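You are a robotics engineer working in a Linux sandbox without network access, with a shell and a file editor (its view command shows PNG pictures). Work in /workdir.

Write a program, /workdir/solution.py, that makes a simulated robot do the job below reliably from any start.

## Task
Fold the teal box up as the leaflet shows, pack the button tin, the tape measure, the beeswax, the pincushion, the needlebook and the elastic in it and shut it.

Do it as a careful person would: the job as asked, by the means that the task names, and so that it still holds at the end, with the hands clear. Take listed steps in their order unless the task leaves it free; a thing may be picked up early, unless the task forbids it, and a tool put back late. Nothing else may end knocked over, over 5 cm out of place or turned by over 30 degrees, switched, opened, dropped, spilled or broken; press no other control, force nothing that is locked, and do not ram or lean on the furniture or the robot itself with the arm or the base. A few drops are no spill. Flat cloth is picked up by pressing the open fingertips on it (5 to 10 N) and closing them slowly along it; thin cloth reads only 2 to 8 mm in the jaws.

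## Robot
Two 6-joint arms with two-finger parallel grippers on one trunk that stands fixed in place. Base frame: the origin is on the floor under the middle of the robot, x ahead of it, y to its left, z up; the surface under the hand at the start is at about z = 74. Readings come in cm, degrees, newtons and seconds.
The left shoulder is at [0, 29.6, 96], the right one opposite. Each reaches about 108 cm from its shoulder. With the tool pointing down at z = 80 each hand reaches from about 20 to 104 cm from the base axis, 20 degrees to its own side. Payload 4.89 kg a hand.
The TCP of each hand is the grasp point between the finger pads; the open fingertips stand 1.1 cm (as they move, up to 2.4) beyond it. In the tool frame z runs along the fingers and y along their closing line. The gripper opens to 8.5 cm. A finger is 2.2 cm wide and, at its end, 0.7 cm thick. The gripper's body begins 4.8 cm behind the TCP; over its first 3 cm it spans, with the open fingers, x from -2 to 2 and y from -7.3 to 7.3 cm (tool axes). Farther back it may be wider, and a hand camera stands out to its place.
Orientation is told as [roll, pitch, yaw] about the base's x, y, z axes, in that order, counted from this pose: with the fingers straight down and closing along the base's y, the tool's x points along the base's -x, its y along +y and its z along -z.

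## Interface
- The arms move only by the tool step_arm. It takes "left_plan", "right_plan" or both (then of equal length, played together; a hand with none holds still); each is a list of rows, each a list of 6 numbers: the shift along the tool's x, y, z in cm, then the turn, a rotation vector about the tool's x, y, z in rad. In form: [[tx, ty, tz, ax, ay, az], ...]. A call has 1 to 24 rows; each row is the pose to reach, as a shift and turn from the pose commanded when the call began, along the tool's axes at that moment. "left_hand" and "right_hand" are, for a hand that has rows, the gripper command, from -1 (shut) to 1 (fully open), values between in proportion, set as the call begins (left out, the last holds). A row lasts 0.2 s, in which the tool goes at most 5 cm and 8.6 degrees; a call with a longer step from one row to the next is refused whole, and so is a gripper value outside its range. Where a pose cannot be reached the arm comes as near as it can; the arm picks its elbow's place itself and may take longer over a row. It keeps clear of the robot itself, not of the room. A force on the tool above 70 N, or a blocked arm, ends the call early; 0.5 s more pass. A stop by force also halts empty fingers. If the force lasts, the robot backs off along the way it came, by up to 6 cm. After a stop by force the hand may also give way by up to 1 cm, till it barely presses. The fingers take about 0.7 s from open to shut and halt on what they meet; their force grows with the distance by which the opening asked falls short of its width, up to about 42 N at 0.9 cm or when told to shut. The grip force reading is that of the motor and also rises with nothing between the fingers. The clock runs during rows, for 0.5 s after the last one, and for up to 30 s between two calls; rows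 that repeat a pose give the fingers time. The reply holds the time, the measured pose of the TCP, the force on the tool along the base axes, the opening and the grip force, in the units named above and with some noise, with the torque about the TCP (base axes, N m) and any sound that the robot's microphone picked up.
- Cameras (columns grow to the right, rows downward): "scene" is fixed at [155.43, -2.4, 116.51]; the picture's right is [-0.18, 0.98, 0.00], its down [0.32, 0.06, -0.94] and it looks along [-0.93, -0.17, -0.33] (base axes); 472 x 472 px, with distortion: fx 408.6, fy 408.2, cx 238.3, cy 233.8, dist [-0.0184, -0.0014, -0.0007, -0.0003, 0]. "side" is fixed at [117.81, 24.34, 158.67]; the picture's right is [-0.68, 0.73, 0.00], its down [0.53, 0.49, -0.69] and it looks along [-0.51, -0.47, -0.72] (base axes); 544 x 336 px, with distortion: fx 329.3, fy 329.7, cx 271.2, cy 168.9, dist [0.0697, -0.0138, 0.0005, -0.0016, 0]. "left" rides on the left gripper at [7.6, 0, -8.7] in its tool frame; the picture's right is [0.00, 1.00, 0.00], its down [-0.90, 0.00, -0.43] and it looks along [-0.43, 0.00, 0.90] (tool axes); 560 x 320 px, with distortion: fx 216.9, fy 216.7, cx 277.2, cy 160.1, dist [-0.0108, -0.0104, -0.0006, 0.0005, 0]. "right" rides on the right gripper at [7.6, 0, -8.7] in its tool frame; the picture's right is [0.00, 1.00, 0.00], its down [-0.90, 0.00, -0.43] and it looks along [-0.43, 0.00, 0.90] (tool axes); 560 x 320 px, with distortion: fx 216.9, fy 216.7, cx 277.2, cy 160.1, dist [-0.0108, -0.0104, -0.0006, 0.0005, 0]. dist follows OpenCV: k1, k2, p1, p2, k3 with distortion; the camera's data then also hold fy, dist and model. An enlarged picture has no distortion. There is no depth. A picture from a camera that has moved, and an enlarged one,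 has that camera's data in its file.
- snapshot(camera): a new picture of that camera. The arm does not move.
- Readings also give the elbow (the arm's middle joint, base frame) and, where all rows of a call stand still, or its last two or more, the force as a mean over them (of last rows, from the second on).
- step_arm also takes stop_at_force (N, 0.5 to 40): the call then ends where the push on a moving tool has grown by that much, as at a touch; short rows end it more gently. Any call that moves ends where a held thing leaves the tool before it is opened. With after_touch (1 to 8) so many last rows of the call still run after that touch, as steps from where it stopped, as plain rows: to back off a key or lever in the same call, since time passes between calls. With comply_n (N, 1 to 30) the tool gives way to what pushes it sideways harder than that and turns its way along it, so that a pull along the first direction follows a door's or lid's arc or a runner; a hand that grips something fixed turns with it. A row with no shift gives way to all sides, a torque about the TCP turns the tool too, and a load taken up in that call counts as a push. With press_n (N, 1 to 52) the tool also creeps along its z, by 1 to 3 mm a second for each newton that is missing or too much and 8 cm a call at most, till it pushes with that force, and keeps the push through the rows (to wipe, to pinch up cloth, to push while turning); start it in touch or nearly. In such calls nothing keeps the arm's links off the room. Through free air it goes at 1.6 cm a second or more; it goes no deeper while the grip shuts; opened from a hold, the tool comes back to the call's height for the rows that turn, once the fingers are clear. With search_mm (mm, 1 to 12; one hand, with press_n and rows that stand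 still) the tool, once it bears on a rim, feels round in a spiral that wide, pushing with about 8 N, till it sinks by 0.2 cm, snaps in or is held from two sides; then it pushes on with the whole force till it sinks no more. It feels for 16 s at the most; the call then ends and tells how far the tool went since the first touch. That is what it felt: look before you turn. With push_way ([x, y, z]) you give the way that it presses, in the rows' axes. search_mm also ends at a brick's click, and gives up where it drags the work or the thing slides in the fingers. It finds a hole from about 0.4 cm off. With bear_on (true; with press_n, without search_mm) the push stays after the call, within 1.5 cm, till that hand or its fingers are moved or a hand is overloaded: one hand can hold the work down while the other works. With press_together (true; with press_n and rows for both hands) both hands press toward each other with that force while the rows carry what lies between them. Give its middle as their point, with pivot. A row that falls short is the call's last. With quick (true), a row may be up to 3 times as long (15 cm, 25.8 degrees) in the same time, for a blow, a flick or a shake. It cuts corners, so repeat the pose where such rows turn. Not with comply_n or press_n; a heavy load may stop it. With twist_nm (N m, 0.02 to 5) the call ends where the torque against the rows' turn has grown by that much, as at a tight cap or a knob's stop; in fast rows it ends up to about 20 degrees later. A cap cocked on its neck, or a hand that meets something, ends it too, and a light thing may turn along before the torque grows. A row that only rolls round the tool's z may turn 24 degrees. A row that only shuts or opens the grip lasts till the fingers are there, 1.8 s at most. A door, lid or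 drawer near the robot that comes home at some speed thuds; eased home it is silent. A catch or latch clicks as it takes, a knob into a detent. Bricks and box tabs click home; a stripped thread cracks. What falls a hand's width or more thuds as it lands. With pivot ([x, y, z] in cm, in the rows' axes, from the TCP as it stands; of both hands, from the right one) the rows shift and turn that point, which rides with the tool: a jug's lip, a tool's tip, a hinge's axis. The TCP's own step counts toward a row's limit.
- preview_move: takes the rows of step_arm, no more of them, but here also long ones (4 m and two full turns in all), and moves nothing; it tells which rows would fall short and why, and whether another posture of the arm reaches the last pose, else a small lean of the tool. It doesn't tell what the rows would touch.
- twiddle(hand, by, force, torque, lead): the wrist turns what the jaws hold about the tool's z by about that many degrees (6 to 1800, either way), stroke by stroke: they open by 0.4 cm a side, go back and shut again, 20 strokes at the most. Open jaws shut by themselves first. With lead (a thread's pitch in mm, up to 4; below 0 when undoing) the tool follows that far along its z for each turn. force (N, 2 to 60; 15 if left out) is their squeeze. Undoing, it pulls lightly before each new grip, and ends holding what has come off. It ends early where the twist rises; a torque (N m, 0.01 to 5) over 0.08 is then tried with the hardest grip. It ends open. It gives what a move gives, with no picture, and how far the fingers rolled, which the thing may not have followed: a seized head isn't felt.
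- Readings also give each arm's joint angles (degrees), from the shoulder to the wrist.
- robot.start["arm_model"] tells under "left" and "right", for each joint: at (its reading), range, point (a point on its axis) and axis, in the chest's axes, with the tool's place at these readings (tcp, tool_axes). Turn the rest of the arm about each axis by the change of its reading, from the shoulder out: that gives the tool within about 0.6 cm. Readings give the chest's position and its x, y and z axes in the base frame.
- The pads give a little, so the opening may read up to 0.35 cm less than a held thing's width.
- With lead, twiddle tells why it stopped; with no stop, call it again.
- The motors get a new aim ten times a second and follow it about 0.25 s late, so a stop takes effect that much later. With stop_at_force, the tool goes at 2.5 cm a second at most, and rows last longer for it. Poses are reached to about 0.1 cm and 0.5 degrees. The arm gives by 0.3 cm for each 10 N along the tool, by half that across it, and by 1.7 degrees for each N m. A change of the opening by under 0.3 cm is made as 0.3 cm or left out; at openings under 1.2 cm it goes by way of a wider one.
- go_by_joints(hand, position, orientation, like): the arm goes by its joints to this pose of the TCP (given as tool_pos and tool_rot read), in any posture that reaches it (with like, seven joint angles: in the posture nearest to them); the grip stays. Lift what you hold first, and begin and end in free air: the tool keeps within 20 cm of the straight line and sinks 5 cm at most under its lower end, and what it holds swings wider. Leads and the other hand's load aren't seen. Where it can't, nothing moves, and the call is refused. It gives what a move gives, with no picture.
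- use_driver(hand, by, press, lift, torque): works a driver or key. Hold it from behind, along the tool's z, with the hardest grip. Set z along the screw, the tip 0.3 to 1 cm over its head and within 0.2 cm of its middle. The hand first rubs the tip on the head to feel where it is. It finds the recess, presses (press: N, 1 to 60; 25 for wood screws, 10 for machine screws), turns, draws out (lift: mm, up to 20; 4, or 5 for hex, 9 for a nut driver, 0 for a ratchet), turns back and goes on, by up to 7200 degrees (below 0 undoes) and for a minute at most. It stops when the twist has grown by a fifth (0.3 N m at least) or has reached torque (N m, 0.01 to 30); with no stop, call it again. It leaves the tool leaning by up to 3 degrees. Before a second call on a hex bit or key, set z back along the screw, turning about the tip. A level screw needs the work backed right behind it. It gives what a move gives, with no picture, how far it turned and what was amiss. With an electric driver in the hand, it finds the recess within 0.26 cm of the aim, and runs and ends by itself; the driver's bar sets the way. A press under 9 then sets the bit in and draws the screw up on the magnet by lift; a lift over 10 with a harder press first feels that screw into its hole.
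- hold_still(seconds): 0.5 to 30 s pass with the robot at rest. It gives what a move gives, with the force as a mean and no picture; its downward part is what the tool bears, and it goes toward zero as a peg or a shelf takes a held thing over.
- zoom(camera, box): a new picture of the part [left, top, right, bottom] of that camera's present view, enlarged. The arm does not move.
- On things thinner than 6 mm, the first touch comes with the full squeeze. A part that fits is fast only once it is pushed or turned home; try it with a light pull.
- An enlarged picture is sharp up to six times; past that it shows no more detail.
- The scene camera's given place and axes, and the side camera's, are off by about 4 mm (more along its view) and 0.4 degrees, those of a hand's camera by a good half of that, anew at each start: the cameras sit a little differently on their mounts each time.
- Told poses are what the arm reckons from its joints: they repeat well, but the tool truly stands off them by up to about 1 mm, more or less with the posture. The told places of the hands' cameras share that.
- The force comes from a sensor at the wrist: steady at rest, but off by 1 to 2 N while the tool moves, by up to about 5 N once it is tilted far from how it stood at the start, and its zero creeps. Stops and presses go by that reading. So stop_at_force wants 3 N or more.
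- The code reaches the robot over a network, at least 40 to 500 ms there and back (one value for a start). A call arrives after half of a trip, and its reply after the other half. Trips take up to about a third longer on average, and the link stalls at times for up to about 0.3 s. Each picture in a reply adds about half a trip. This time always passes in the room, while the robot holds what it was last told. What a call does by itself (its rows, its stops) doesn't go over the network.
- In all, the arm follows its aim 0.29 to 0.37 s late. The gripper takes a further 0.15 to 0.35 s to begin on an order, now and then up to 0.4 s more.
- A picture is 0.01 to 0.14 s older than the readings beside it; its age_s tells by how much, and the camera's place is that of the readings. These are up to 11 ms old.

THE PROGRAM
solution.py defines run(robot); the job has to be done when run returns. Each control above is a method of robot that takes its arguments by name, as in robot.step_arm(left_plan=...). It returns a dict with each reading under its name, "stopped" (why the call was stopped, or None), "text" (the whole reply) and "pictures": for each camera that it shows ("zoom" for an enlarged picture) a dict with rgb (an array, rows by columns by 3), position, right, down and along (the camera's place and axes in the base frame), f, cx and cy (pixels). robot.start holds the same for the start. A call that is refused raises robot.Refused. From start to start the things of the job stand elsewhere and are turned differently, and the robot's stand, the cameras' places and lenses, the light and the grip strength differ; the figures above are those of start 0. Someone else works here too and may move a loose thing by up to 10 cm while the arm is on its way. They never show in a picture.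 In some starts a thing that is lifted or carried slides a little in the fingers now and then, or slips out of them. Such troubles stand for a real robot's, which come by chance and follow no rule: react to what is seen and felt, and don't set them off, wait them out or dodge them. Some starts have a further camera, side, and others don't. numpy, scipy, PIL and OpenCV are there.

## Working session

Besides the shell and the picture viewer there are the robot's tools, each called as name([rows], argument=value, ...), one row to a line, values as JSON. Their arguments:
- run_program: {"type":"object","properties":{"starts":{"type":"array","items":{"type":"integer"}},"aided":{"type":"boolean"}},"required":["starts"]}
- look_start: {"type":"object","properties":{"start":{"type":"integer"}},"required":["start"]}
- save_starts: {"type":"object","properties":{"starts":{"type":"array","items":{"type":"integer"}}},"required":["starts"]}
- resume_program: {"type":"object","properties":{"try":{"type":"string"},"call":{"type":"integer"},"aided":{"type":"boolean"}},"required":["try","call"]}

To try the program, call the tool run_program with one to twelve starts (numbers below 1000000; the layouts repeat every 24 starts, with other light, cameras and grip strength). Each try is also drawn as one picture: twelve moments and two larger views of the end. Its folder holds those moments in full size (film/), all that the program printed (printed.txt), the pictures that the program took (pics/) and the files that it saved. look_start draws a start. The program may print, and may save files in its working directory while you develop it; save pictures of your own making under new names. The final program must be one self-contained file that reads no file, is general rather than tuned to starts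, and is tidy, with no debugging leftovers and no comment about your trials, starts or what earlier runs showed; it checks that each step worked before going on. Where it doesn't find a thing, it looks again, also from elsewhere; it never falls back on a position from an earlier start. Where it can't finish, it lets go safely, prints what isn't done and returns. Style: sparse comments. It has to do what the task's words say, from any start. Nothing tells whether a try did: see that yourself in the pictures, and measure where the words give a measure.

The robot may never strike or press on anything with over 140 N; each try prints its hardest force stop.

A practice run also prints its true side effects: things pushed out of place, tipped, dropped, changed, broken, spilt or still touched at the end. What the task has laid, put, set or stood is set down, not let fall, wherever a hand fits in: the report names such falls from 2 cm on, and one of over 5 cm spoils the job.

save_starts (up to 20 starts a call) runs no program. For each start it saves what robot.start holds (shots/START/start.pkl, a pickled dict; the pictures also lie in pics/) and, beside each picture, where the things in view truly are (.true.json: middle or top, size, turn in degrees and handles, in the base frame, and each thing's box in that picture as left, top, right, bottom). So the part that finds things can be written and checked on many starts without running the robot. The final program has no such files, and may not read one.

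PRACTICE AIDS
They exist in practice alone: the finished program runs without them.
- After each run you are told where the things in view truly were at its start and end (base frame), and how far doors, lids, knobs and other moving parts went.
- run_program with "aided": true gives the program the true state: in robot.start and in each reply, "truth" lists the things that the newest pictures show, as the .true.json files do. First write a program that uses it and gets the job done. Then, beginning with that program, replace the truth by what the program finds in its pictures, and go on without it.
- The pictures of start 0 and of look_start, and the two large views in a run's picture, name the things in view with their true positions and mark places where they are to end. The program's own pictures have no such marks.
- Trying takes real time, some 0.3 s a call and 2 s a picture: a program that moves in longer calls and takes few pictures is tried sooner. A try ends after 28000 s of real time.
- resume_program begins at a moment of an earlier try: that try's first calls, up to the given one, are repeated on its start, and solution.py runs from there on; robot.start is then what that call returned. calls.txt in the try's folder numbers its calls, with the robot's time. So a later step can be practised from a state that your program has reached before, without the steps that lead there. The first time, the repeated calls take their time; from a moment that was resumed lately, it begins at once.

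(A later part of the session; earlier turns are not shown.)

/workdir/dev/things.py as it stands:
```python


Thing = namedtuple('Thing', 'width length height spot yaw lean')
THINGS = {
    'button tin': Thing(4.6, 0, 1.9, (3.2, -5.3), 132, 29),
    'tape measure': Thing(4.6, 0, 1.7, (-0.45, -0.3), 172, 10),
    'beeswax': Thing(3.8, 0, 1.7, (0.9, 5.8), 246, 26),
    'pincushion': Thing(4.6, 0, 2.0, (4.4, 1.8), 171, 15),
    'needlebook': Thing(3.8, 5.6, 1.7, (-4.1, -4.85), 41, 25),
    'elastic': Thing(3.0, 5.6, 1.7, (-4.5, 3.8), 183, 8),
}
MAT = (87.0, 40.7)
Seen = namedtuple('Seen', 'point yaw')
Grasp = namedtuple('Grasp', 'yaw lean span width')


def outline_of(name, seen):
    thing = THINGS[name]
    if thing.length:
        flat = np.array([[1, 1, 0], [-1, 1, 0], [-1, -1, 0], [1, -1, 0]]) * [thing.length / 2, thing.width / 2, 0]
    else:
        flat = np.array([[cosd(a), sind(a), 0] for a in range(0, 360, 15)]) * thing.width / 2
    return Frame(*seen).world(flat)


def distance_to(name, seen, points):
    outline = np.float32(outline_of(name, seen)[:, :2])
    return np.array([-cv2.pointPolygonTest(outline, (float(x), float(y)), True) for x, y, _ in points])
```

View /workdir/dev/l1.png

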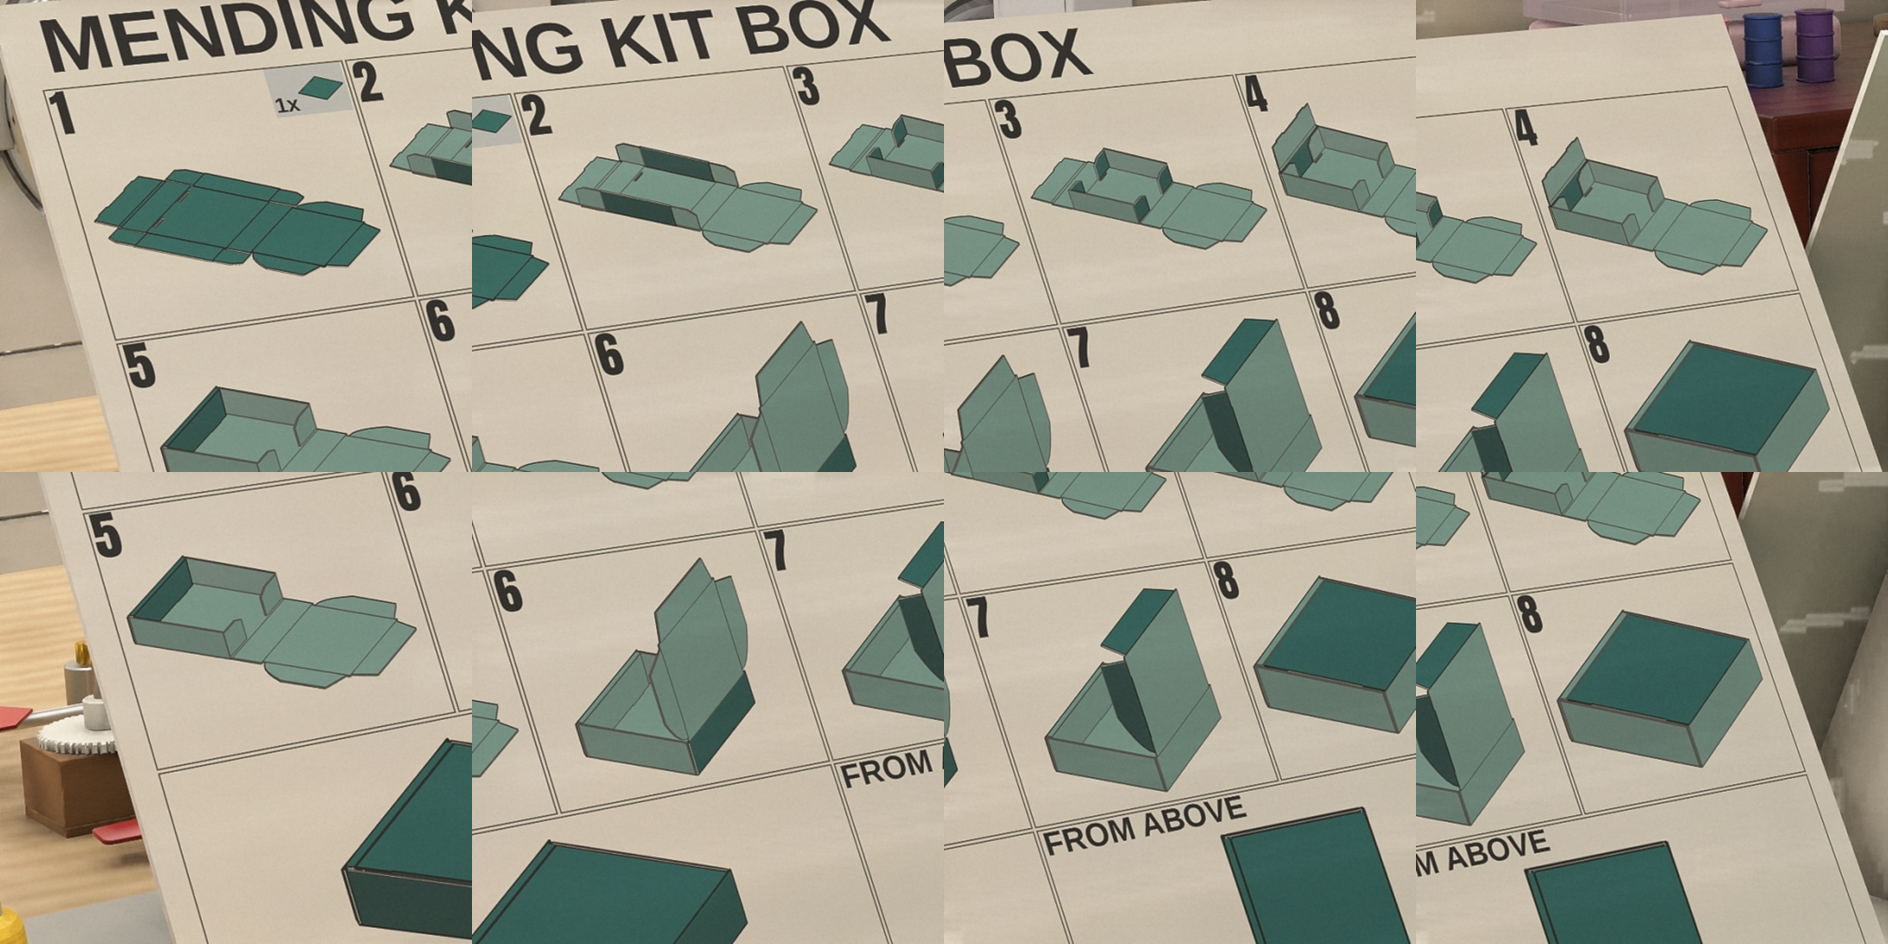

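```bash
cd /workdir
mkdir -p dev/v058 && cp dev/core.py dev/things.py dev/eyes.py dev/job.py dev/v058/ && sed -n 1,300p dev/eyes.py
```

```text
# The box's shape

Panel = namedtuple('Panel', 'parent hinge out outline')


def mirrored(half):
    return half + [(x, -y) for x, y in reversed(half)]


def cut_blank():
    """The panels as they lie flat, each after the one that it hangs on."""
    panels = {
        'floor': Panel(None, (0, 0), EX, mirrored([(8.65, 9.65), (-8.65, 9.65)])),
        'front wall': Panel('floor', (8.65, 0), EX, mirrored([(14.0, 9.58), (8.65, 9.58)])),
        'wall top': Panel('front wall', (14.0, 0), EX, mirrored([(14.65, 9.4), (14.0, 9.4)])),
        'inner wall': Panel('wall top', (14.65, 0), EX, mirrored([(19.8, 9.1), (14.65, 9.35)])),
        'back wall': Panel('floor', (-8.65, 0), -EX, mirrored([(-8.65, 9.58), (-13.95, 9.58)])),
        'lid': Panel('back wall', (-13.95, 0), -EX, mirrored([(-13.95, 9.4), (-30.25, 9.4)])),
        'flap': Panel('lid', (-30.25, 0), -EX, mirrored([(-30.25, 8.75), (-34.65, 7.55)])),
    }
    ear = np.array([(8.33, 9.9), (14.3, 9.9), (14.3, 13.8), (12.3, 14.8), (8.33, 14.8)])
    wing = np.array([(-14.6, 9.4), (-14.85, 10.2), (-15.55, 11.3), (-16.6, 12.25), (-18.0, 13.1), (-19.6, 13.7),
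                     (-27.8, 13.7), (-29.5, 9.4)])
    for hand, s in OUTWARD.items():
        side = f'{hand} side'
        panels[side] = Panel('floor', (0, 9.65 * s), s * EY, [(8.33, 9.65 * s), (8.33, 15 * s), (-8.33, 15 * s), (-8.33, 9.65 * s)])
        panels[f'{hand} front ear'] = Panel(side, (8.33, 0), EX, ear * [1, s])
        panels[f'{hand} back ear'] = Panel(side, (-8.33, 0), -EX, ear * [-1, s])
        panels[f'{hand} wing'] = Panel('lid', (0, 9.3 * s), s * EY, wing * [1, s])
    return panels


class Blank:
    """The card as flat panels whose rims are cut into short strips."""

    def __init__(self):
        self.panels = cut_blank()
        self.folds = list(self.panels)[1:]
        self.outlines = [cv2.convexHull(np.float32(p.outline))[:, 0] for p in self.panels.values()]
        self.bounds, strips = [], []
        for i, outline in enumerate(self.outlines):
            along = np.roll(outline, -1, 0) - outline
            outward = along[:, ::-1] * [1, -1] / np.linalg.norm(along, axis=1)[:, None]
            self.bounds.append((outward, (outward * outline).sum(1)))
            for corner, step, normal in zip(outline, along, outward):
                ends = corner + np.linspace(0, 1, int(np.linalg.norm(step) / 1.2) + 2)[:, None] * step
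                strips += [(i, *a, *b, *normal) for a, b in zip(ends, ends[1:])]
        strips = np.array(strips)
        self.owner, self.normals = strips[:, 0].astype(int), np.c_[strips[:, 5:], 0 * strips[:, 0]]
        self.strips = np.array([np.c_[strips[:, k:k + 2], np.full(len(strips), z)]
                                for k, z in ((1, 0), (3, 0), (3, CARD), (1, CARD))]).transpose(1, 0, 2)
        beyond = (self.strips.mean(1) + 0.1 * self.normals)[:, :2]
        self.cut = ~np.any([(beyond @ n.T < d).all(1) for n, d in self.bounds], axis=0)

    def place(self, state):
        """Each panel's turn and shift, for a state that begins with x, y, z, yaw and the folds' angles."""
        placed = {'floor': (turn(EZ, state[3]), state[:3])}
        turns = Rotation.from_rotvec([np.radians(a) * np.array([self.panels[n].out[1], -self.panels[n].out[0], 0])
                                      for n, a in zip(self.folds, state[4:])]).as_matrix()
        for name, Q in zip(self.folds, turns):
            (R, t), hinge = placed[self.panels[name].parent], np.r_[self.panels[name].hinge, CARD / 2]
            placed[name] = R @ Q, t + R @ (hinge - Q @ hinge)
        return [np.array(part) for part in zip(*placed.values())]

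    def rims(self, R, t):
        return self.strips @ R[self.owner].transpose(0, 2, 1) + t[self.owner, None]

    def visible(self, R, t, points, owners, eye):
        seen = np.ones(len(points), bool)
        for i, (normals, limits) in enumerate(self.bounds):
            p, e = (points - t[i]) @ R[i] - CARD / 2 * EZ, (eye - t[i]) @ R[i] - CARD / 2 * EZ
            across = np.flatnonzero((p[:, 2] * e[2] < 0) & (owners != i))
            hits = p[across] + (e - p[across]) * (p[across, 2] / (p[across, 2] - e[2]))[:, None]
            seen[across[(hits[:, :2] @ normals.T < limits).all(1)]] = False
        return seen

    def draw(self, state, picture, scale=1):
        """Where the picture would be teal: the panels' faces, less their cut edges."""
        R, t = self.place(state)
        rims = self.rims(R, t)
        pixels = np.int32(np.round(((picture.project(rims) + 0.5) * scale - 0.5) * 16))
        image = np.zeros(np.multiply(picture.teal.shape, scale), np.uint8)
        for i in range(len(R)):
            cv2.fillConvexPoly(image, cv2.convexHull(pixels[self.owner == i].reshape(-1, 2)), 1, shift=4)
        middles, normals = rims.mean(1), (R[self.owner] @ self.normals[:, :, None])[:, :, 0]
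        shown = np.flatnonzero(self.cut & (((picture.position - middles) * normals).sum(1) > 0))
        for i in shown[self.visible(R, t, middles[shown], self.owner[shown], picture.position)]:
            cv2.fillConvexPoly(image, pixels[i], 0, shift=4)
        return image


# Pictures

TABLE_HEIGHT = 74.0
MAT_TINT = np.array([0.40, -0.20])
TEAL_TINT = np.array([0.63, -0.02])
TINTS = {
    'button tin': (-0.70, -0.02), 'tape measure': (-0.42, 0.10), 'beeswax': (-0.19, -0.66),
    'pincushion': (0.37, -0.39), 'needlebook': (0.20, 0.41), 'elastic': (-0.51, -0.69),
    'white': (-0.02, -0.02), 'wood': (-0.19, -0.31), 'mat': MAT_TINT, 'teal': TEAL_TINT,
}
NEIGHBOURS = np.array([(x, y, 3 * a) for x in (-1, 0, 1) for y in (-1, 0, 1) for a in (-1, 0, 1) if x or y or a])


def ramp(value, low, high):
    return np.clip((value - low) / (high - low), 0, 1)


def disc(radius):
    return cv2.getStructuringElement(cv2.MORPH_ELLIPSE, (2 * int(round(radius)) + 1,) * 2)


def sample(image, pixels):
    pixels = np.float32(pixels)
    return cv2.remap(image, pixels[..., 0], pixels[..., 1], cv2.INTER_LINEAR)


def colour_cast(tints):
    """The shift of tint that explains most of a picture as mat and card."""
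    tints, found = tints[tints[:, 0] > 0.1], []
    for cast in np.outer([-0.1, 0, 0.1], [1, 1]):
        for _ in range(5):
            off = np.stack([tints - MAT_TINT, tints - TEAL_TINT]) - cast
            close = np.linalg.norm(off, axis=2) < 0.12
            cast = cast + (np.median(off[close], axis=0) if close.sum() > 100 else 0)
        found.append((np.sqrt(close.sum(1)).sum(), *cast))
    return np.array(max(found)[1:])


class Picture:
    """A picture freed of distortion and colour cast, with maps of the teal card, the green mat and the robot."""

    def __init__(self, shot, camera, cast=None):
        self.camera = camera
        self.lens = np.array([[shot['f'], 0, shot['cx']], [0, shot.get('fy', shot['f']), shot['cy']], [0, 0, 1]])
        self.told = np.array(shot['position'], float), np.array([shot[k] for k in ('right', 'down', 'along')], float)
        self.position, self.axes = self.told
        dist = np.zeros(5) if shot.get('dist') is None else np.array(shot['dist'], float)
        grid = cv2.initUndistortRectifyMap(self.lens, dist, None, self.lens, shot['rgb'].shape[1::-1], cv2.CV_32FC1)
        rgb = cv2.remap(cv2.GaussianBlur(np.float32(shot['rgb']), (0, 0), 0.6), *grid, cv2.INTER_LINEAR,
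                        borderMode=cv2.BORDER_REPLICATE) + 5
        tint = np.diff(np.log(rgb), axis=2)
        self.cast = cast = colour_cast(tint[::4, ::4].reshape(-1, 2)) if cast is None else cast
        self.tint = np.float32(tint - cast)
        green, blue = self.tint.transpose(2, 0, 1)
        self.teal = ramp(green + blue, 0.28, 0.52) * ramp(green, 0.2, 0.4) * ramp(blue, 0.35, 0.2)
        self.mat = ramp(green, 0.12, 0.28) * ramp(blue, 0.02, -0.08) * (1 - self.teal)
        coloured = self.teal + self.mat > 0.5
        self.light = rgb[..., 1] / np.percentile(rgb[coloured, 1] if coloured.any() else rgb, 70)
        self.contrast = np.float32(rgb[..., 2] - 1.5 * np.exp(cast.sum()) * rgb[..., 0])
        robot = ~coloured & ((self.light < 0.55) & (green > -0.25) | (green > -0.13) & (blue > -0.11))
        robot = cv2.dilate(cv2.morphologyEx(np.uint8(robot), cv2.MORPH_OPEN, np.ones((6, 6))), np.ones((7, 7)))
        self.clear = np.float32(1 - robot)
        self.gain = (2 * self.teal - 1) * self.clear

    def mount(self, error):
        """Corrects the camera's place (cm) and turn (degrees), in its own axes."""
        self.position = self.told[0] + error[:3] @ self.told[1]
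        self.axes = turn(error[3:], 1) @ self.told[1]

    def project(self, points):
        p = (points - self.position) @ self.axes.T @ self.lens.T
        return np.clip(p[..., :2] / np.maximum(p[..., 2:], 0.5), -3000, 3000)


class Plan:
    """A level rectangle on which pictures are laid, to be searched for flat shapes."""

    def __init__(self, frame, xs, ys, grid):
        x, y = np.meshgrid(np.arange(*xs, grid), np.arange(*ys, grid), indexing='ij')
        self.points, self.yaw, self.grid = frame.world(np.stack([x, y, 0 * x], -1)), frame.yaw, grid

    def blend(self, pictures, maps):
        """The maps seen from above, each place mostly from the sharpest picture; nought where none shows it."""
        total, weight = 0, 1e-6
        for picture, image in zip(pictures, maps):
            pixels = picture.project(self.points)
            sharp = (picture.lens[0, 0] / np.linalg.norm(self.points - picture.position, axis=2)) ** 2
            total += sharp * sample(image * picture.clear, pixels)
            weight += sharp * sample(picture.clear, pixels)
        return np.float32(total / weight)

    def match(self, view, shapes, yaws, rim, hollow=False):
        """The frame in which the shapes are best filled and a rim round them is best empty, and how well."""
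        rim = disc(rim / self.grid)
        n = int(np.linalg.norm(np.vstack(shapes), axis=1).max() / self.grid) + len(rim)
        view, best = np.pad(view, n), (-np.inf,)
        for yaw in yaws:
            inside = np.zeros((2 * n + 1,) * 2, np.uint8)
            for shape in shapes:
                corners = (np.asarray(shape) @ turn(EZ, yaw)[:2, :2].T / self.grid + n)[:, ::-1]
                cv2.fillConvexPoly(inside, np.int32(np.round(corners * 16)), 1, shift=4)
            template = 2.0 * inside - cv2.dilate(inside, rim) - hollow * cv2.erode(inside, rim)
            _, score, _, (j, i) = cv2.minMaxLoc(cv2.matchTemplate(view, np.float32(template), cv2.TM_CCORR))
            best = max(best, (score / (template > 0).sum(), yaw, i, j))
        score, yaw, i, j = best
        return Frame(self.points[i, j], self.yaw + yaw), score


class Eyes:
    """Keeps track of the box and the things. The state holds the box's pose, its folds and the hand cameras' errors."""

    def __init__(self, robot):
        self.robot, self.blank = robot, Blank()
        self.state = np.zeros(4 + len(self.blank.folds) + 12)
        self.before = self.state.copy()
        self.loose = list(self.blank.folds)
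        self.table = None
        self.casts, self.things, self.sureness = {}, {}, {}; self.scores = {}

    @property
    def box(self):
        return Frame(self.state[:3], self.state[3])

    @box.setter
    def box(self, frame):
        self.state[:4] = *frame.origin, frame.yaw

    @property
    def angles(self):
        return dict(zip(self.blank.folds, self.state[4:]))

    @property
    def top(self):
        return self.blank.rims(*self.blank.place(self.state))[..., 2].max()

    def expect(self, fold, angle):
        self.state[4 + self.blank.folds.index(fold)] = angle

    def lock_tray(self):
        """From here on, the walls that hold each other are taken as square."""
        self.loose = [f for f in self.loose if f.endswith(('back wall', 'lid', 'flap', 'wing'))]
        for fold in set(self.blank.folds) - set(self.loose):
            self.expect(fold, 90)

    def mounted(self, picture, state):
        if picture.camera in HANDS:
            picture.mount(state[-12:].reshape(2, 6)[HANDS.index(picture.camera)])
        return picture

    def shot(self, camera):
        shot = self.robot.snapshot(camera=camera)['pictures'][camera]
        return self.mounted(Picture(shot, camera, self.casts.get(camera)), self.state)

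    # The mat and the flat blank

    def find_mat(self, pictures, plan, yaws, rim):
        corners = np.array([[1, 1], [-1, 1], [-1, -1], [1, -1]]) * MAT / 2
        view = plan.blend(pictures, [2 * p.mat + p.teal - 1 for p in pictures])
        middle, score = plan.match(view, [corners], yaws, rim, hollow=True); self.note = score
        self.table = Frame(middle.world([*corners[1], 0]), middle.yaw)
        return score > 0.5

    def find_blank(self, pictures):
        plan = Plan(self.table, (0, MAT[0]), (-MAT[1] - 10, 20), 0.7)
        view = plan.blend(pictures, [2 * p.teal - 1 for p in pictures])
        self.box, score = plan.match(view, self.blank.outlines, range(-180, 180, 3), 2.0); self.note = self.note, score
        return score > 0.7

    def get_bearings(self, pictures):
        """Finds the mat and the blank roughly, anywhere ahead; says whether it did."""
        plan = Plan(Frame([0, 0, TABLE_HEIGHT], 0), (-10, 130), (-80, 80), 1.0)
        return self.find_mat(pictures, plan, range(-90, 90, 2), 3.0) and self.find_blank(pictures)

    def calibrate(self, pictures, height=None):
        """Fits the blank and the hand cameras to several views; says whether they all agree."""
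        self.casts.update({p.camera: p.cast for p in pictures})
        if height is not None:
            self.state[2] = height
        prior = np.r_[self.state[:-12], np.zeros(12)]
        self.state = self.refine(self.state, pictures, prior, self.spread(3.0, height is None, 0.25), (12, 8, 4, 2, 2))
        self.before = self.state.copy()
        middle = Frame(np.r_[self.table.world([MAT[0] / 2, -MAT[1] / 2, 0])[:2], self.state[2]], self.table.yaw)
        plan = Plan(middle, (-MAT[0] / 2 - 8, MAT[0] / 2 + 8), (-MAT[1] / 2 - 8, MAT[1] / 2 + 8), 0.2)
        pictures = [self.mounted(p, self.state) for p in pictures]
        return self.find_mat(pictures, plan, np.arange(-4, 4.1, 0.25), 1.0) and all(map(self.agrees, pictures))

    # Fitting the card's shape to a picture

    def score(self, state, picture):
        return float(np.vdot(self.blank.draw(state, picture), picture.gain))

    def agrees(self, picture):
        """Whether teal ends where the fitted card ends."""
        drawn = self.blank.draw(self.state, picture)
        inner, outer = cv2.erode(drawn, disc(3)), cv2.dilate(drawn, disc(3))
        filled, empty = inner - cv2.erode(inner, disc(4)), cv2.dilate(outer, disc(4)) - outer
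        wrong = np.vdot(filled * picture.clear, picture.teal < 0.5) + np.vdot(empty * picture.clear, picture.teal > 0.5)
        shown = np.vdot(filled + empty, picture.clear); self.wrong = getattr(self, 'wrong', []) + [round(wrong / (shown + 1), 3)]
        return shown > 1500 and wrong < 0.12 * shown

    def edges(self, state, picture, reach):
        """Pairs points on the rims with the nearest borders of teal; gives the points, the borders and their normals."""
        blank = self.blank
        R, t = blank.place(state)
        ends = blank.rims(R, t).reshape(-1, 2, 2, 3).reshape(-1, 2, 3)
        a, b = picture.project(ends).transpose(1, 0, 2)
        pixels, length = (a + b) / 2, np.linalg.norm(b - a, axis=1)
```

```bash
cd /workdir && cat dev/aid.py; echo ------; cut -c1-200 dev/ss.py | head -5; echo ------; cat dev/x5.py; echo ------; cat dev/x6.py; echo -----; cat dev/emb.py; echo -----; cat dev/ed.py; echo -----; cat dev/fake.py; ls runs/057_start6 | head -80 | tr '\n' ' '
```

```text
import pickle,traceback,builtins
def print(*a):
    with open('log.txt','a') as f: builtins.print(*a,file=f)
def guard(f):
    try: f(); builtins.print('END')
    except Trouble as t: print('TROUBLE',t); builtins.print('TROUBLE',t)
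    except Exception as e: print(traceback.format_exc()); builtins.print('CRASH',repr(e))
np.set_printoptions(precision=2,suppress=True,linewidth=200)
class Spy:
    def __init__(s,robot,n0=0): s._r=robot; s.clock=0; s.start=robot.start; s.n=n0; s.Refused=robot.Refused; s.cams=dict(robot.start.get('pictures',{})); s.th={}
    def __getattr__(s,name):
        f=getattr(s._r,name)
        def call(**k):
            r=s.last=f(**k); s.n+=1; s.clock=r.get('clock') or s.clock
            for t in r.get('truth') or []: s.th[t['name']]=t
            if name=='snapshot': s.cams[k['camera']]=r['pictures'][k['camera']]
            ex=[l for l in r['text'].split('\n') if l and not l.startswith(('clock','left_','right_','chest','left joints','right joints','hardest press','stops so far')) and 'as was asked' not in l]
            if ex and name not in ('zoom','snapshot'): print(' !',s.n,str(ex)[2:150].replace('; the commanded pose is now the measured one',''))
            return r
        return call
TR={'left side':'right side','right side':'left side','left front ear':'right front ear','right front ear':'left front ear','left back ear':'right back ear','right back ear':'left back ear','front wall':'front wall','wall top':'wall top','inner wall':'inner wall','back wall':'back wall','lid':'lid','flap':'lid flap','left wing':'right lid wing','right wing':'left lid wing'}
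SH=dict(zip(TR,'P N PF NF PB NB FW WT IW BW LID FL PW NW'.split()))
PIV={'left side':(0,-9.65),'right side':(0,9.65),'front wall':(8.65,0),'back wall':(-8.65,0)}
def true_state(truth):
    T={t['name']:t for t in truth}; ang={k:T['teal box '+v]['now'] for k,v in TR.items() if 'teal box '+v in T}
    if 'teal box' not in T: return None,ang
    b=T['teal box']; yaw=b['yaw']-90; A=[[0,0]];Q=[b['centre'][:2]]
    for n,p in PIV.items():
        if 'teal box '+n in T: A.append(p);Q.append(T['teal box '+n]['pivot'][:2])
    A=np.array(A,float);Q=np.array(Q); a=A-A.mean(0); q=Q-Q.mean(0)
    if len(A)>2: yaw=np.degrees(np.arctan2((a[:,0]*q[:,1]-a[:,1]*q[:,0]).sum(),(a*q).sum()))
    o=Q.mean(0)-turn(EZ,yaw)[:2,:2]@A.mean(0)
    return Frame([o[0],o[1],74.07],yaw),ang
LEVEL=[1]; JOB=[None]
_shot,_follow,_list,_init=Eyes.shot,Eyes.follow,Eyes.list_things,Job.__init__
def _ji(s,r): _init(s,r); JOB[0]=s; s.eyes.shown={}
Job.__init__=_ji
def keep(e,p,tag):
    r=p.reply; pic=dict(r['pictures'][p.camera]); cv2.imwrite('L%03d.png'%p.n,pic.pop('rgb')[:,:,::-1])
    pickle.dump(dict(cam=p.camera,tag=tag,pic=pic,truth=r.get('truth'),state=e.state.copy(),before=e.before.copy(),cast=p.cast,table=e.table and (e.table.origin,e.table.yaw),reply={k:v for k,v in r.items() if k.startswith(HANDS)}),open('L%03d.pkl'%p.n,'wb'))
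def _s(e,camera):
    p=_shot(e,camera); p.reply=e.robot.last; p.n=e.robot.n; keep(e,p,'shot'); return p
def _f(e,p):
    keep(e,p,'look'); ok=_follow(e,p); sp=e.robot; b,a=true_state(p.reply.get('truth') or [])
    ch={k:v for k,v in e.angles.items() if abs(v-e.shown.get(k,0))>3.5 or abs(v-a.get(k,v))>5}; e.shown.update(ch)
    print(sp.n,'t%.0f'%sp.clock,'' if ok else 'DISAGREE','%.2f'%e.wrong[-1],e.table.local(e.box.origin)[:2].round(1),'%.1f'%wrap(e.box.yaw-e.table.yaw),' '.join('%s=%.0f%s'%(SH[k],v,'(%.0f)'%a[k] if abs(v-a.get(k,v))>3 else '') for k,v in ch.items()),
      'ERR %s %.1f'%(b.local(e.box.origin)[:2],e.box.yaw-b.yaw) if b and (np.abs(b.local(e.box.origin)[:2]).max()>.25 or abs(e.box.yaw-b.yaw)>1) else '')
    pickle.dump(dict(state=e.state,casts=e.casts,table=(e.table.origin,e.table.yaw),things={k:tuple(v) for k,v in e.things.items()},sureness=e.sureness,job={k:v for k,v in vars(JOB[0]).items() if k in('front_hand','holding')},wp=JOB[0].workplace and JOB[0].workplace.origin),open('S%03d.pkl'%p.n,'wb'))
    return ok
def _l(e,p):
    keep(e,p,'things'); _list(e,p); T={t['name']:t for t in p.reply.get('truth') or []}; o=''
    for n,sc in e.scores.items():
        if n in e.things and sc>.45 and e.sureness[n]==sc:
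            er=np.r_[(e.things[n].point-T[n]['centre'])[:2],wrap(e.things[n].yaw-T[n]['yaw'],180)*(THINGS[n].length>0)] if n in T else np.zeros(3)
            o+=' %s%.0f%s'%(n[:2],sc*100,er.round(1) if (abs(er)>[.6,.6,8]).any() else '')
    print(e.robot.n,'things',o) if LEVEL[0]>0 else 0
Eyes.shot,Eyes.follow,Eyes.list_things=_s,_f,_l
def dbg(job,hand,tag,level=0):
    if level>LEVEL[0]: return
    a=job.arms; b=job.box; sp=a.robot
    print(sp.n,hand[0],tag,b.local(a.tip(hand)).round(1),'F',(a.force(hand)@b.axes).round(0),'w',a.width(hand),'H%.0f'%a.force(OTHER[hand])[2])
def view(job,cam,P,rad,name):
    sp=job.arms.robot
    if cam not in sp.cams: sp.snapshot(camera=cam)
    c=sp.cams[cam]; d=np.asarray(P,float)-c['position']; z=d@c['along']; u,v=c['f']*(d@c['right'])/z+c['cx'],c['f']*(d@c['down'])/z+c['cy']; h,w=c['rgb'].shape[:2]
    a=c['f']*rad/z; b=a*w/h
    r=sp.zoom(camera=cam,box=[int(x) for x in [max(0,u-b),max(0,v-a),min(w,u+b),min(h,v+a)]])
    im=r['pictures']['zoom']['rgb'][:,:,::-1].copy(); cv2.putText(im,'%d %s'%(sp.n,name),(4,16),0,.55,(0,0,255),2)
    cv2.imwrite('v%03d.png'%sp.n,im)
    return r
def resume(robot,n,S):
    job=Job(Spy(robot,n)); e=job.eyes; e.state=np.array(S['state']); e.before=e.state.copy(); e.casts={k:np.array(v) for k,v in S['casts'].items()}; e.table=Frame(*S['table'])
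    e.things={k:Seen(np.array(v[0]),v[1]) for k,v in S['things'].items()}; e.sureness=dict(S['sureness']); vars(job).update({k:v for k,v in S['job'].items() if k!='headroom'}); e.state[6]>80 and e.lock_tray(); job.workplace=Frame(S['wp'],e.table.yaw)
    return job
def show(job,hand,tag,P=(0,0,3),rad=13,cam='side',only=None):
    r=view(job,cam,job.box.world(P),rad,tag); b,a=true_state(r['truth'])
    dbg(job,hand,tag+' '+' '.join('%s=%.0f'%(SH[k],v) for k,v in a.items() if (SH[k] in only if only else abs(v)>.6))+(' box%s'%job.box.local(b.origin)[:2].round(1) if b else ''))
------
SS={199.8: (84, {'state': [52.9055, 27.9054, 74.1109, 41.5467, 0.0, 0.0, 0.0, 0.0, 0.0, 0.0, 86.4316, 92.1264, 88.512, 0.0, 90.0332, 0.0, 0.0, 0.0, 0.2202, 0.3062, -0.1445, 0.0645, 0.0561, 0.1035, 0.0
def pickup(robot):
    k=min(SS,key=lambda c:abs(c-robot.start["clock"])); return resume(robot,*SS[k])
------
def run(robot):
    job=Job(Spy(robot)); guard(lambda:job.work(job.steps()))
------
_go=Arms.go
def run(robot):
    job=pickup(robot); LEVEL[0]=2; arms=job.arms
    def see(tag):
        cam='side' if 'side' in robot.start.get('pictures',{}) or SIDE else 'scene'
        r=view(job,cam,job.box.local(arms.tip('right'))*0+job.box.world(job.box.local(arms.tip('right'))),8,tag); b,a=true_state(r['truth'])
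        dbg(job,'right',tag+' '+' '.join('%s=%.0f'%(SH[k],v) for k,v in a.items() if SH[k] in ('BW','LID','FL')))
    def go(s,hand,*way,**k):
        if len(way)>20:
            for i in range(0,len(way),3): _go(s,hand,*way[i:i+3],**k); see(str(i))
            raise Trouble('enough')
        return _go(s,hand,*way,**k)
    Arms.go=go
    guard(lambda:job.shut_lid(0))
SIDE=3
-----
# emb.py out run:call[:Scall] ...  -> SS={clock:(n,S)} for resumed experiments
import sys,pickle,numpy as np,glob
def pl(v):
    if isinstance(v,dict): return {k:pl(x) for k,x in v.items()}
    if isinstance(v,(tuple,list)): return tuple(pl(x) for x in v)
    if isinstance(v,(np.ndarray,np.generic)): return np.round(v,4).tolist()
    return v
SS={}
for a in sys.argv[1:]:
    a=a.split(':'); r,n=a[0],int(a[1]); m=int(a[2]) if len(a)>2 else n
    clock=[float(l.split()[1]) for l in open(f'/workdir/runs/{r}/calls.txt') if l.split()[0]==str(n)][0]
    SS[clock]=(n,pl(pickle.load(open(f'/workdir/runs/{r}/S{m:03d}.pkl','rb'))))
open('/workdir/dev/ss.py','w').write('SS='+repr(SS)+'\ndef pickup(robot):\n    k=min(SS,key=lambda c:abs(c-robot.start["clock"])); return resume(robot,*SS[k])\n')
-----
def sub(f,a,b):
    f='/workdir/dev/'+f+'.py'; s=open(f).read(); assert s.count(a)==1,(f,a,s.count(a)); open(f,'w').write(s.replace(a,b))
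def between(f,a,b,new):
    f='/workdir/dev/'+f+'.py'; s=open(f).read(); i=s.index(a); j=s.index(b,i+1) if b else len(s); open(f,'w').write(s[:i]+new+s[j:])
-----
# dry run: perfect arms, no physics; checks reach, row limits and clearances.  fake.py START [every]
import time,pickle,sys,json,glob,os,inspect
exec(''.join(open('/workdir/dev/%s.py'%n).read() for n in ('core','things','eyes','job','aid')))
print=builtins.print; LEVEL[0]=-1; V=len(sys.argv)>3; EVERY=int(sys.argv[2]) if len(sys.argv)>2 else 3
def spheres(ch,q):
    c,C,pts,ax=ch.forward(q); el,w1,w2=pts[2],pts[3],pts[4]; wc=c-24.2*C[:,2]; out=[]
    def seg(a,b,r):
        for t in np.linspace(0,1,max(2,int(np.linalg.norm(b-a)/2.5))): out.append(np.r_[a+(b-a)*t,r])
    lat=(w2-w1)/np.linalg.norm(w2-w1); d=(wc-w2)/np.linalg.norm(wc-w2)
    seg(pts[1],el+13.8*lat,5.4); seg(el,el+14.5*lat,5.8); seg(el,w1,4.2); seg(w1-1.5*lat,w2,4.2); seg(w2-1.5*d,wc,4.2); seg(wc-1.5*C[:,2],c-9*C[:,2],4.0)
    seg(c-9.6*C[:,2]+7.3*C[:,0],c-9.6*C[:,2]-3.4*C[:,0],2.4); seg(c-6*C[:,2]+5*C[:,1],c-6*C[:,2]-5*C[:,1],2.3); seg(c-6*C[:,2],c+1*C[:,2],1.5)
    return np.array(out)
def gap(A,B): return (np.linalg.norm(A[:,None,:3]-B[None,:,:3],axis=2)-A[:,None,3]-B[None,:,3]).min()
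LF=np.array([[x,-58.5+13.5*t,74+26.5*t,0] for x in np.arange(27,69.1,2) for t in np.linspace(0,1,14)]+[[x,-39.3-9*t,74+19*t,0] for x in (36,60) for t in np.linspace(0,1,10)]+[[x,-38-13.5*t,74+26.5*t,0] for x in np.arange(71,114.1,2) for t in np.linspace(0,1,14)])+[-20.8,-1.7,-74.07,0]
class Fake:
    class Refused(Exception): pass
    def __init__(s,n):
        s.start=pickle.load(open(f'/workdir/shots/{n}/start.pkl','rb')); s.r=dict(s.start); s.r['text']=''; s.t=0; s.a=Arms(s); s.log={}; s.k=0; s.th={}; s.n=0; s.cams={}
        s.truth=list({t['name']:t for f in glob.glob(f'/workdir/shots/{n}/pics/*.true.json') for t in json.load(open(f))['things']}.values()); s.th={t['name']:t for t in s.truth}
        s.P={h:s.a.pose(h) for h in HANDS}; s.q={h:s.a.chains[h].solve(s.P[h]) for h in HANDS}; s.sp={h:spheres(s.a.chains[h],s.q[h]) for h in HANDS}
    def hold_still(s,seconds): s.t+=seconds; return s.r
    def step_arm(s,**k):
        if time.process_time()-s.__dict__.setdefault('c',time.process_time())>3: print('slow',time.process_time()-s.c,[f.function for f in inspect.stack(0)][3:7])
        try: return s._step(**k)
        finally: s.c=time.process_time()
    def _step(s,**k):
        names=[f.function for f in inspect.stack(0) if f.function not in ('step_arm','_step','play','move','go','<module>','work','ensure','action','<lambda>','feel')]; tag='<'.join(names[:3])
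        L=s.log.setdefault(tag,[99,99,99,0,0,0,99]); s.r=dict(s.r); s.r['stopped']=None; hs=[h for h in HANDS if h+'_plan' in k]; P0=dict(s.P); n=len(k[hs[0]+'_plan']); assert n<=24
        for i in range(n):
            s.k+=1
            for h in hs:
                row=np.array(k[h+'_plan'][i]); p,R=P0[h]; new=(p+R@row[:3],R@Rotation.from_rotvec(row[3:]).as_matrix())
                assert np.linalg.norm(new[0]-s.P[h][0])<5 and np.degrees(np.linalg.norm(rotvec(new[1].T@s.P[h][1])))<8.6
                s.P[h]=new
                if s.k%EVERY and i<n-1: continue
                q=s.a.chains[h].solve(new)
                if q is None or abs(q[5])>175 or abs(q[5]-s.q[h][5])>90: L[3]+=1; V and print(tag,h,job.table.local(new[0]).round(0),np.round(np.hstack(yaw_and_tilt(new[1]))),None if q is None else q.round(0),s.q[h][5].round(0))
                if q is not None: s.q[h]=q; s.sp[h]=spheres(s.a.chains[h],q); L[2]=min(L[2],q[2]); L[5]=max(L[5],q[2]); g=s.sp[h]; L[6]=min(L[6],(np.hypot(np.maximum(0,g[:,0]-15.2),np.maximum(0,g[:,2]-80.5))-g[:,3]).min())
            if s.k%EVERY and i<n-1: continue
            if job.table is None: continue
            lf=LF.copy(); lf[:,:3]=job.table.world(LF[:,:3]); L[0]=min(L[0],*[gap(s.sp[h],lf) for h in hs]); L[1]=min(L[1],gap(s.sp['left'],s.sp['right']))
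        for h in hs:
            s.r[h+'_tool_pos']=s.P[h][0]; s.r[h+'_tool_rot']=Rotation.from_matrix(s.P[h][1]@DOWN).as_euler('xyz',degrees=True); s.r[h+'_joint angles']=np.insert(s.q[h],2,0)
            if h+'_hand' in k: s.r[h+'_grip_width']=(k[h+'_hand']+1)*4.25+0.2
            s.r[h+'_ft_force']=[0,0,50]
        if k.get('stop_at_force',99)<10:
            h=hs[0]; s.P[h]=(P0[h][0]-2.9*EZ,P0[h][1]); s.r[h+'_tool_pos']=s.P[h][0]; s.r['stopped']='as was asked'
        s.t+=0.2*n+0.8; L[4]+=0.2*n+0.8; s.n+=1; return s.r
Eyes.shot=lambda s,*a,**k:None
Eyes.follow=Eyes.find_blank=Eyes.calibrate=lambda s,*a:True
def gb(e,p):
    T=rb.th; yaw=wrap(T['elastic']['yaw']-177); f=Frame(np.r_[T['elastic']['centre'][:2],74.07],yaw); e.table=Frame(f.world([20.8-93,1.7+13,0]),yaw); e.box=true_state(rb.truth)[0]; return True
Eyes.get_bearings=gb
def lt(e,p): e.things.update({n:Seen(np.r_[rb.th[n]['centre'][:2],74.7],rb.th[n]['yaw']*(THINGS[n].length>0)) for n in THINGS})
Eyes.list_things=lt
_put=Job.put
def put(s,h,n,g):
    _put(s,h,n,g); rb.th[n].update(centre=s.spot(n),yaw=s.placing_yaw(h,n))
Job.put=put
Job.bear=lambda s,h,p,f:s.arms.go(h,p(0))
Job.catch_edge=lambda s,*a:(0,0,0.6)
Job.seat_front=lambda s,h:None
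_cg=Job.choose_grasp
def cg(s,h,n,seen):
    r=_cg(s,h,n,seen); print(n,np.round(r),s.arms.chains[h].solve(s.reaching(seen.point,*r[:3])).round(0)) if V else 0; return r
Job.choose_grasp=cg
_ac=Arms.across
def ac(s,h,a,b):
    if s.chains[h].solve(b) is None: print('NOREACH',h,job.table.local(b[0]).round(1),np.round(np.hstack(yaw_and_tilt(job.table.axes.T@b[1]))),[f.function for f in inspect.stack(0)][2:6])
    return _ac(s,h,a,b)
Arms.across=ac
rb=Fake(int(sys.argv[1])); job=Job(rb)
job.recover=lambda:sys.exit()
try: job.work(job.steps()[:2 if os.environ.get('ONLY') else 99])
except Trouble as t: print('TROUBLE',t,[f.name for f in traceback.extract_tb(t.__traceback__)])
print('time %.0f calls %d'%(rb.t,rb.n))
for t,L in rb.log.items():
    if L[0]<3.5 or L[1]<4 or os.environ.get('ALL') or L[2]<12 or L[3] or L[5]>150 or L[6]<2.5: print('%-45s leaflet %.1f arms %.1f elbow %.0f..%.1f beam %.1f unreachable %d'%(t,*L[:3],L[5],L[6],L[3]))
L002.pkl L002.png L003.pkl L003.png L004.pkl L004.png L006.pkl L006.png L008.pkl L008.png L010.pkl L010.png L012.pkl L012.png L025.pkl L025.png L034.pkl L034.png L049.pkl L049.png L069.pkl L069.png L086.pkl L086.png L096.pkl L096.png L117.pkl L117.png L132.pkl L132.png L139.pkl L139.png L159.pkl L159.png L164.pkl L164.png L181.pkl L181.png L190.pkl L190.png L206.pkl L206.png L215.pkl L215.png L225.pkl L225.png L237.pkl L237.png L242.pkl L242.png L244.pkl L244.png L247.pkl L247.png L258.pkl L258.png L260.pkl L260.png L263.pkl L263.png L273.pkl L273.png L276.pkl L276.png L279.pkl L279.png L290.pkl L290.png L292.pkl L292.png L295.pkl L295.png L305.pkl L305.png L307.pkl L307.png L310.pkl L310.png L320.pkl L320.png 
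```

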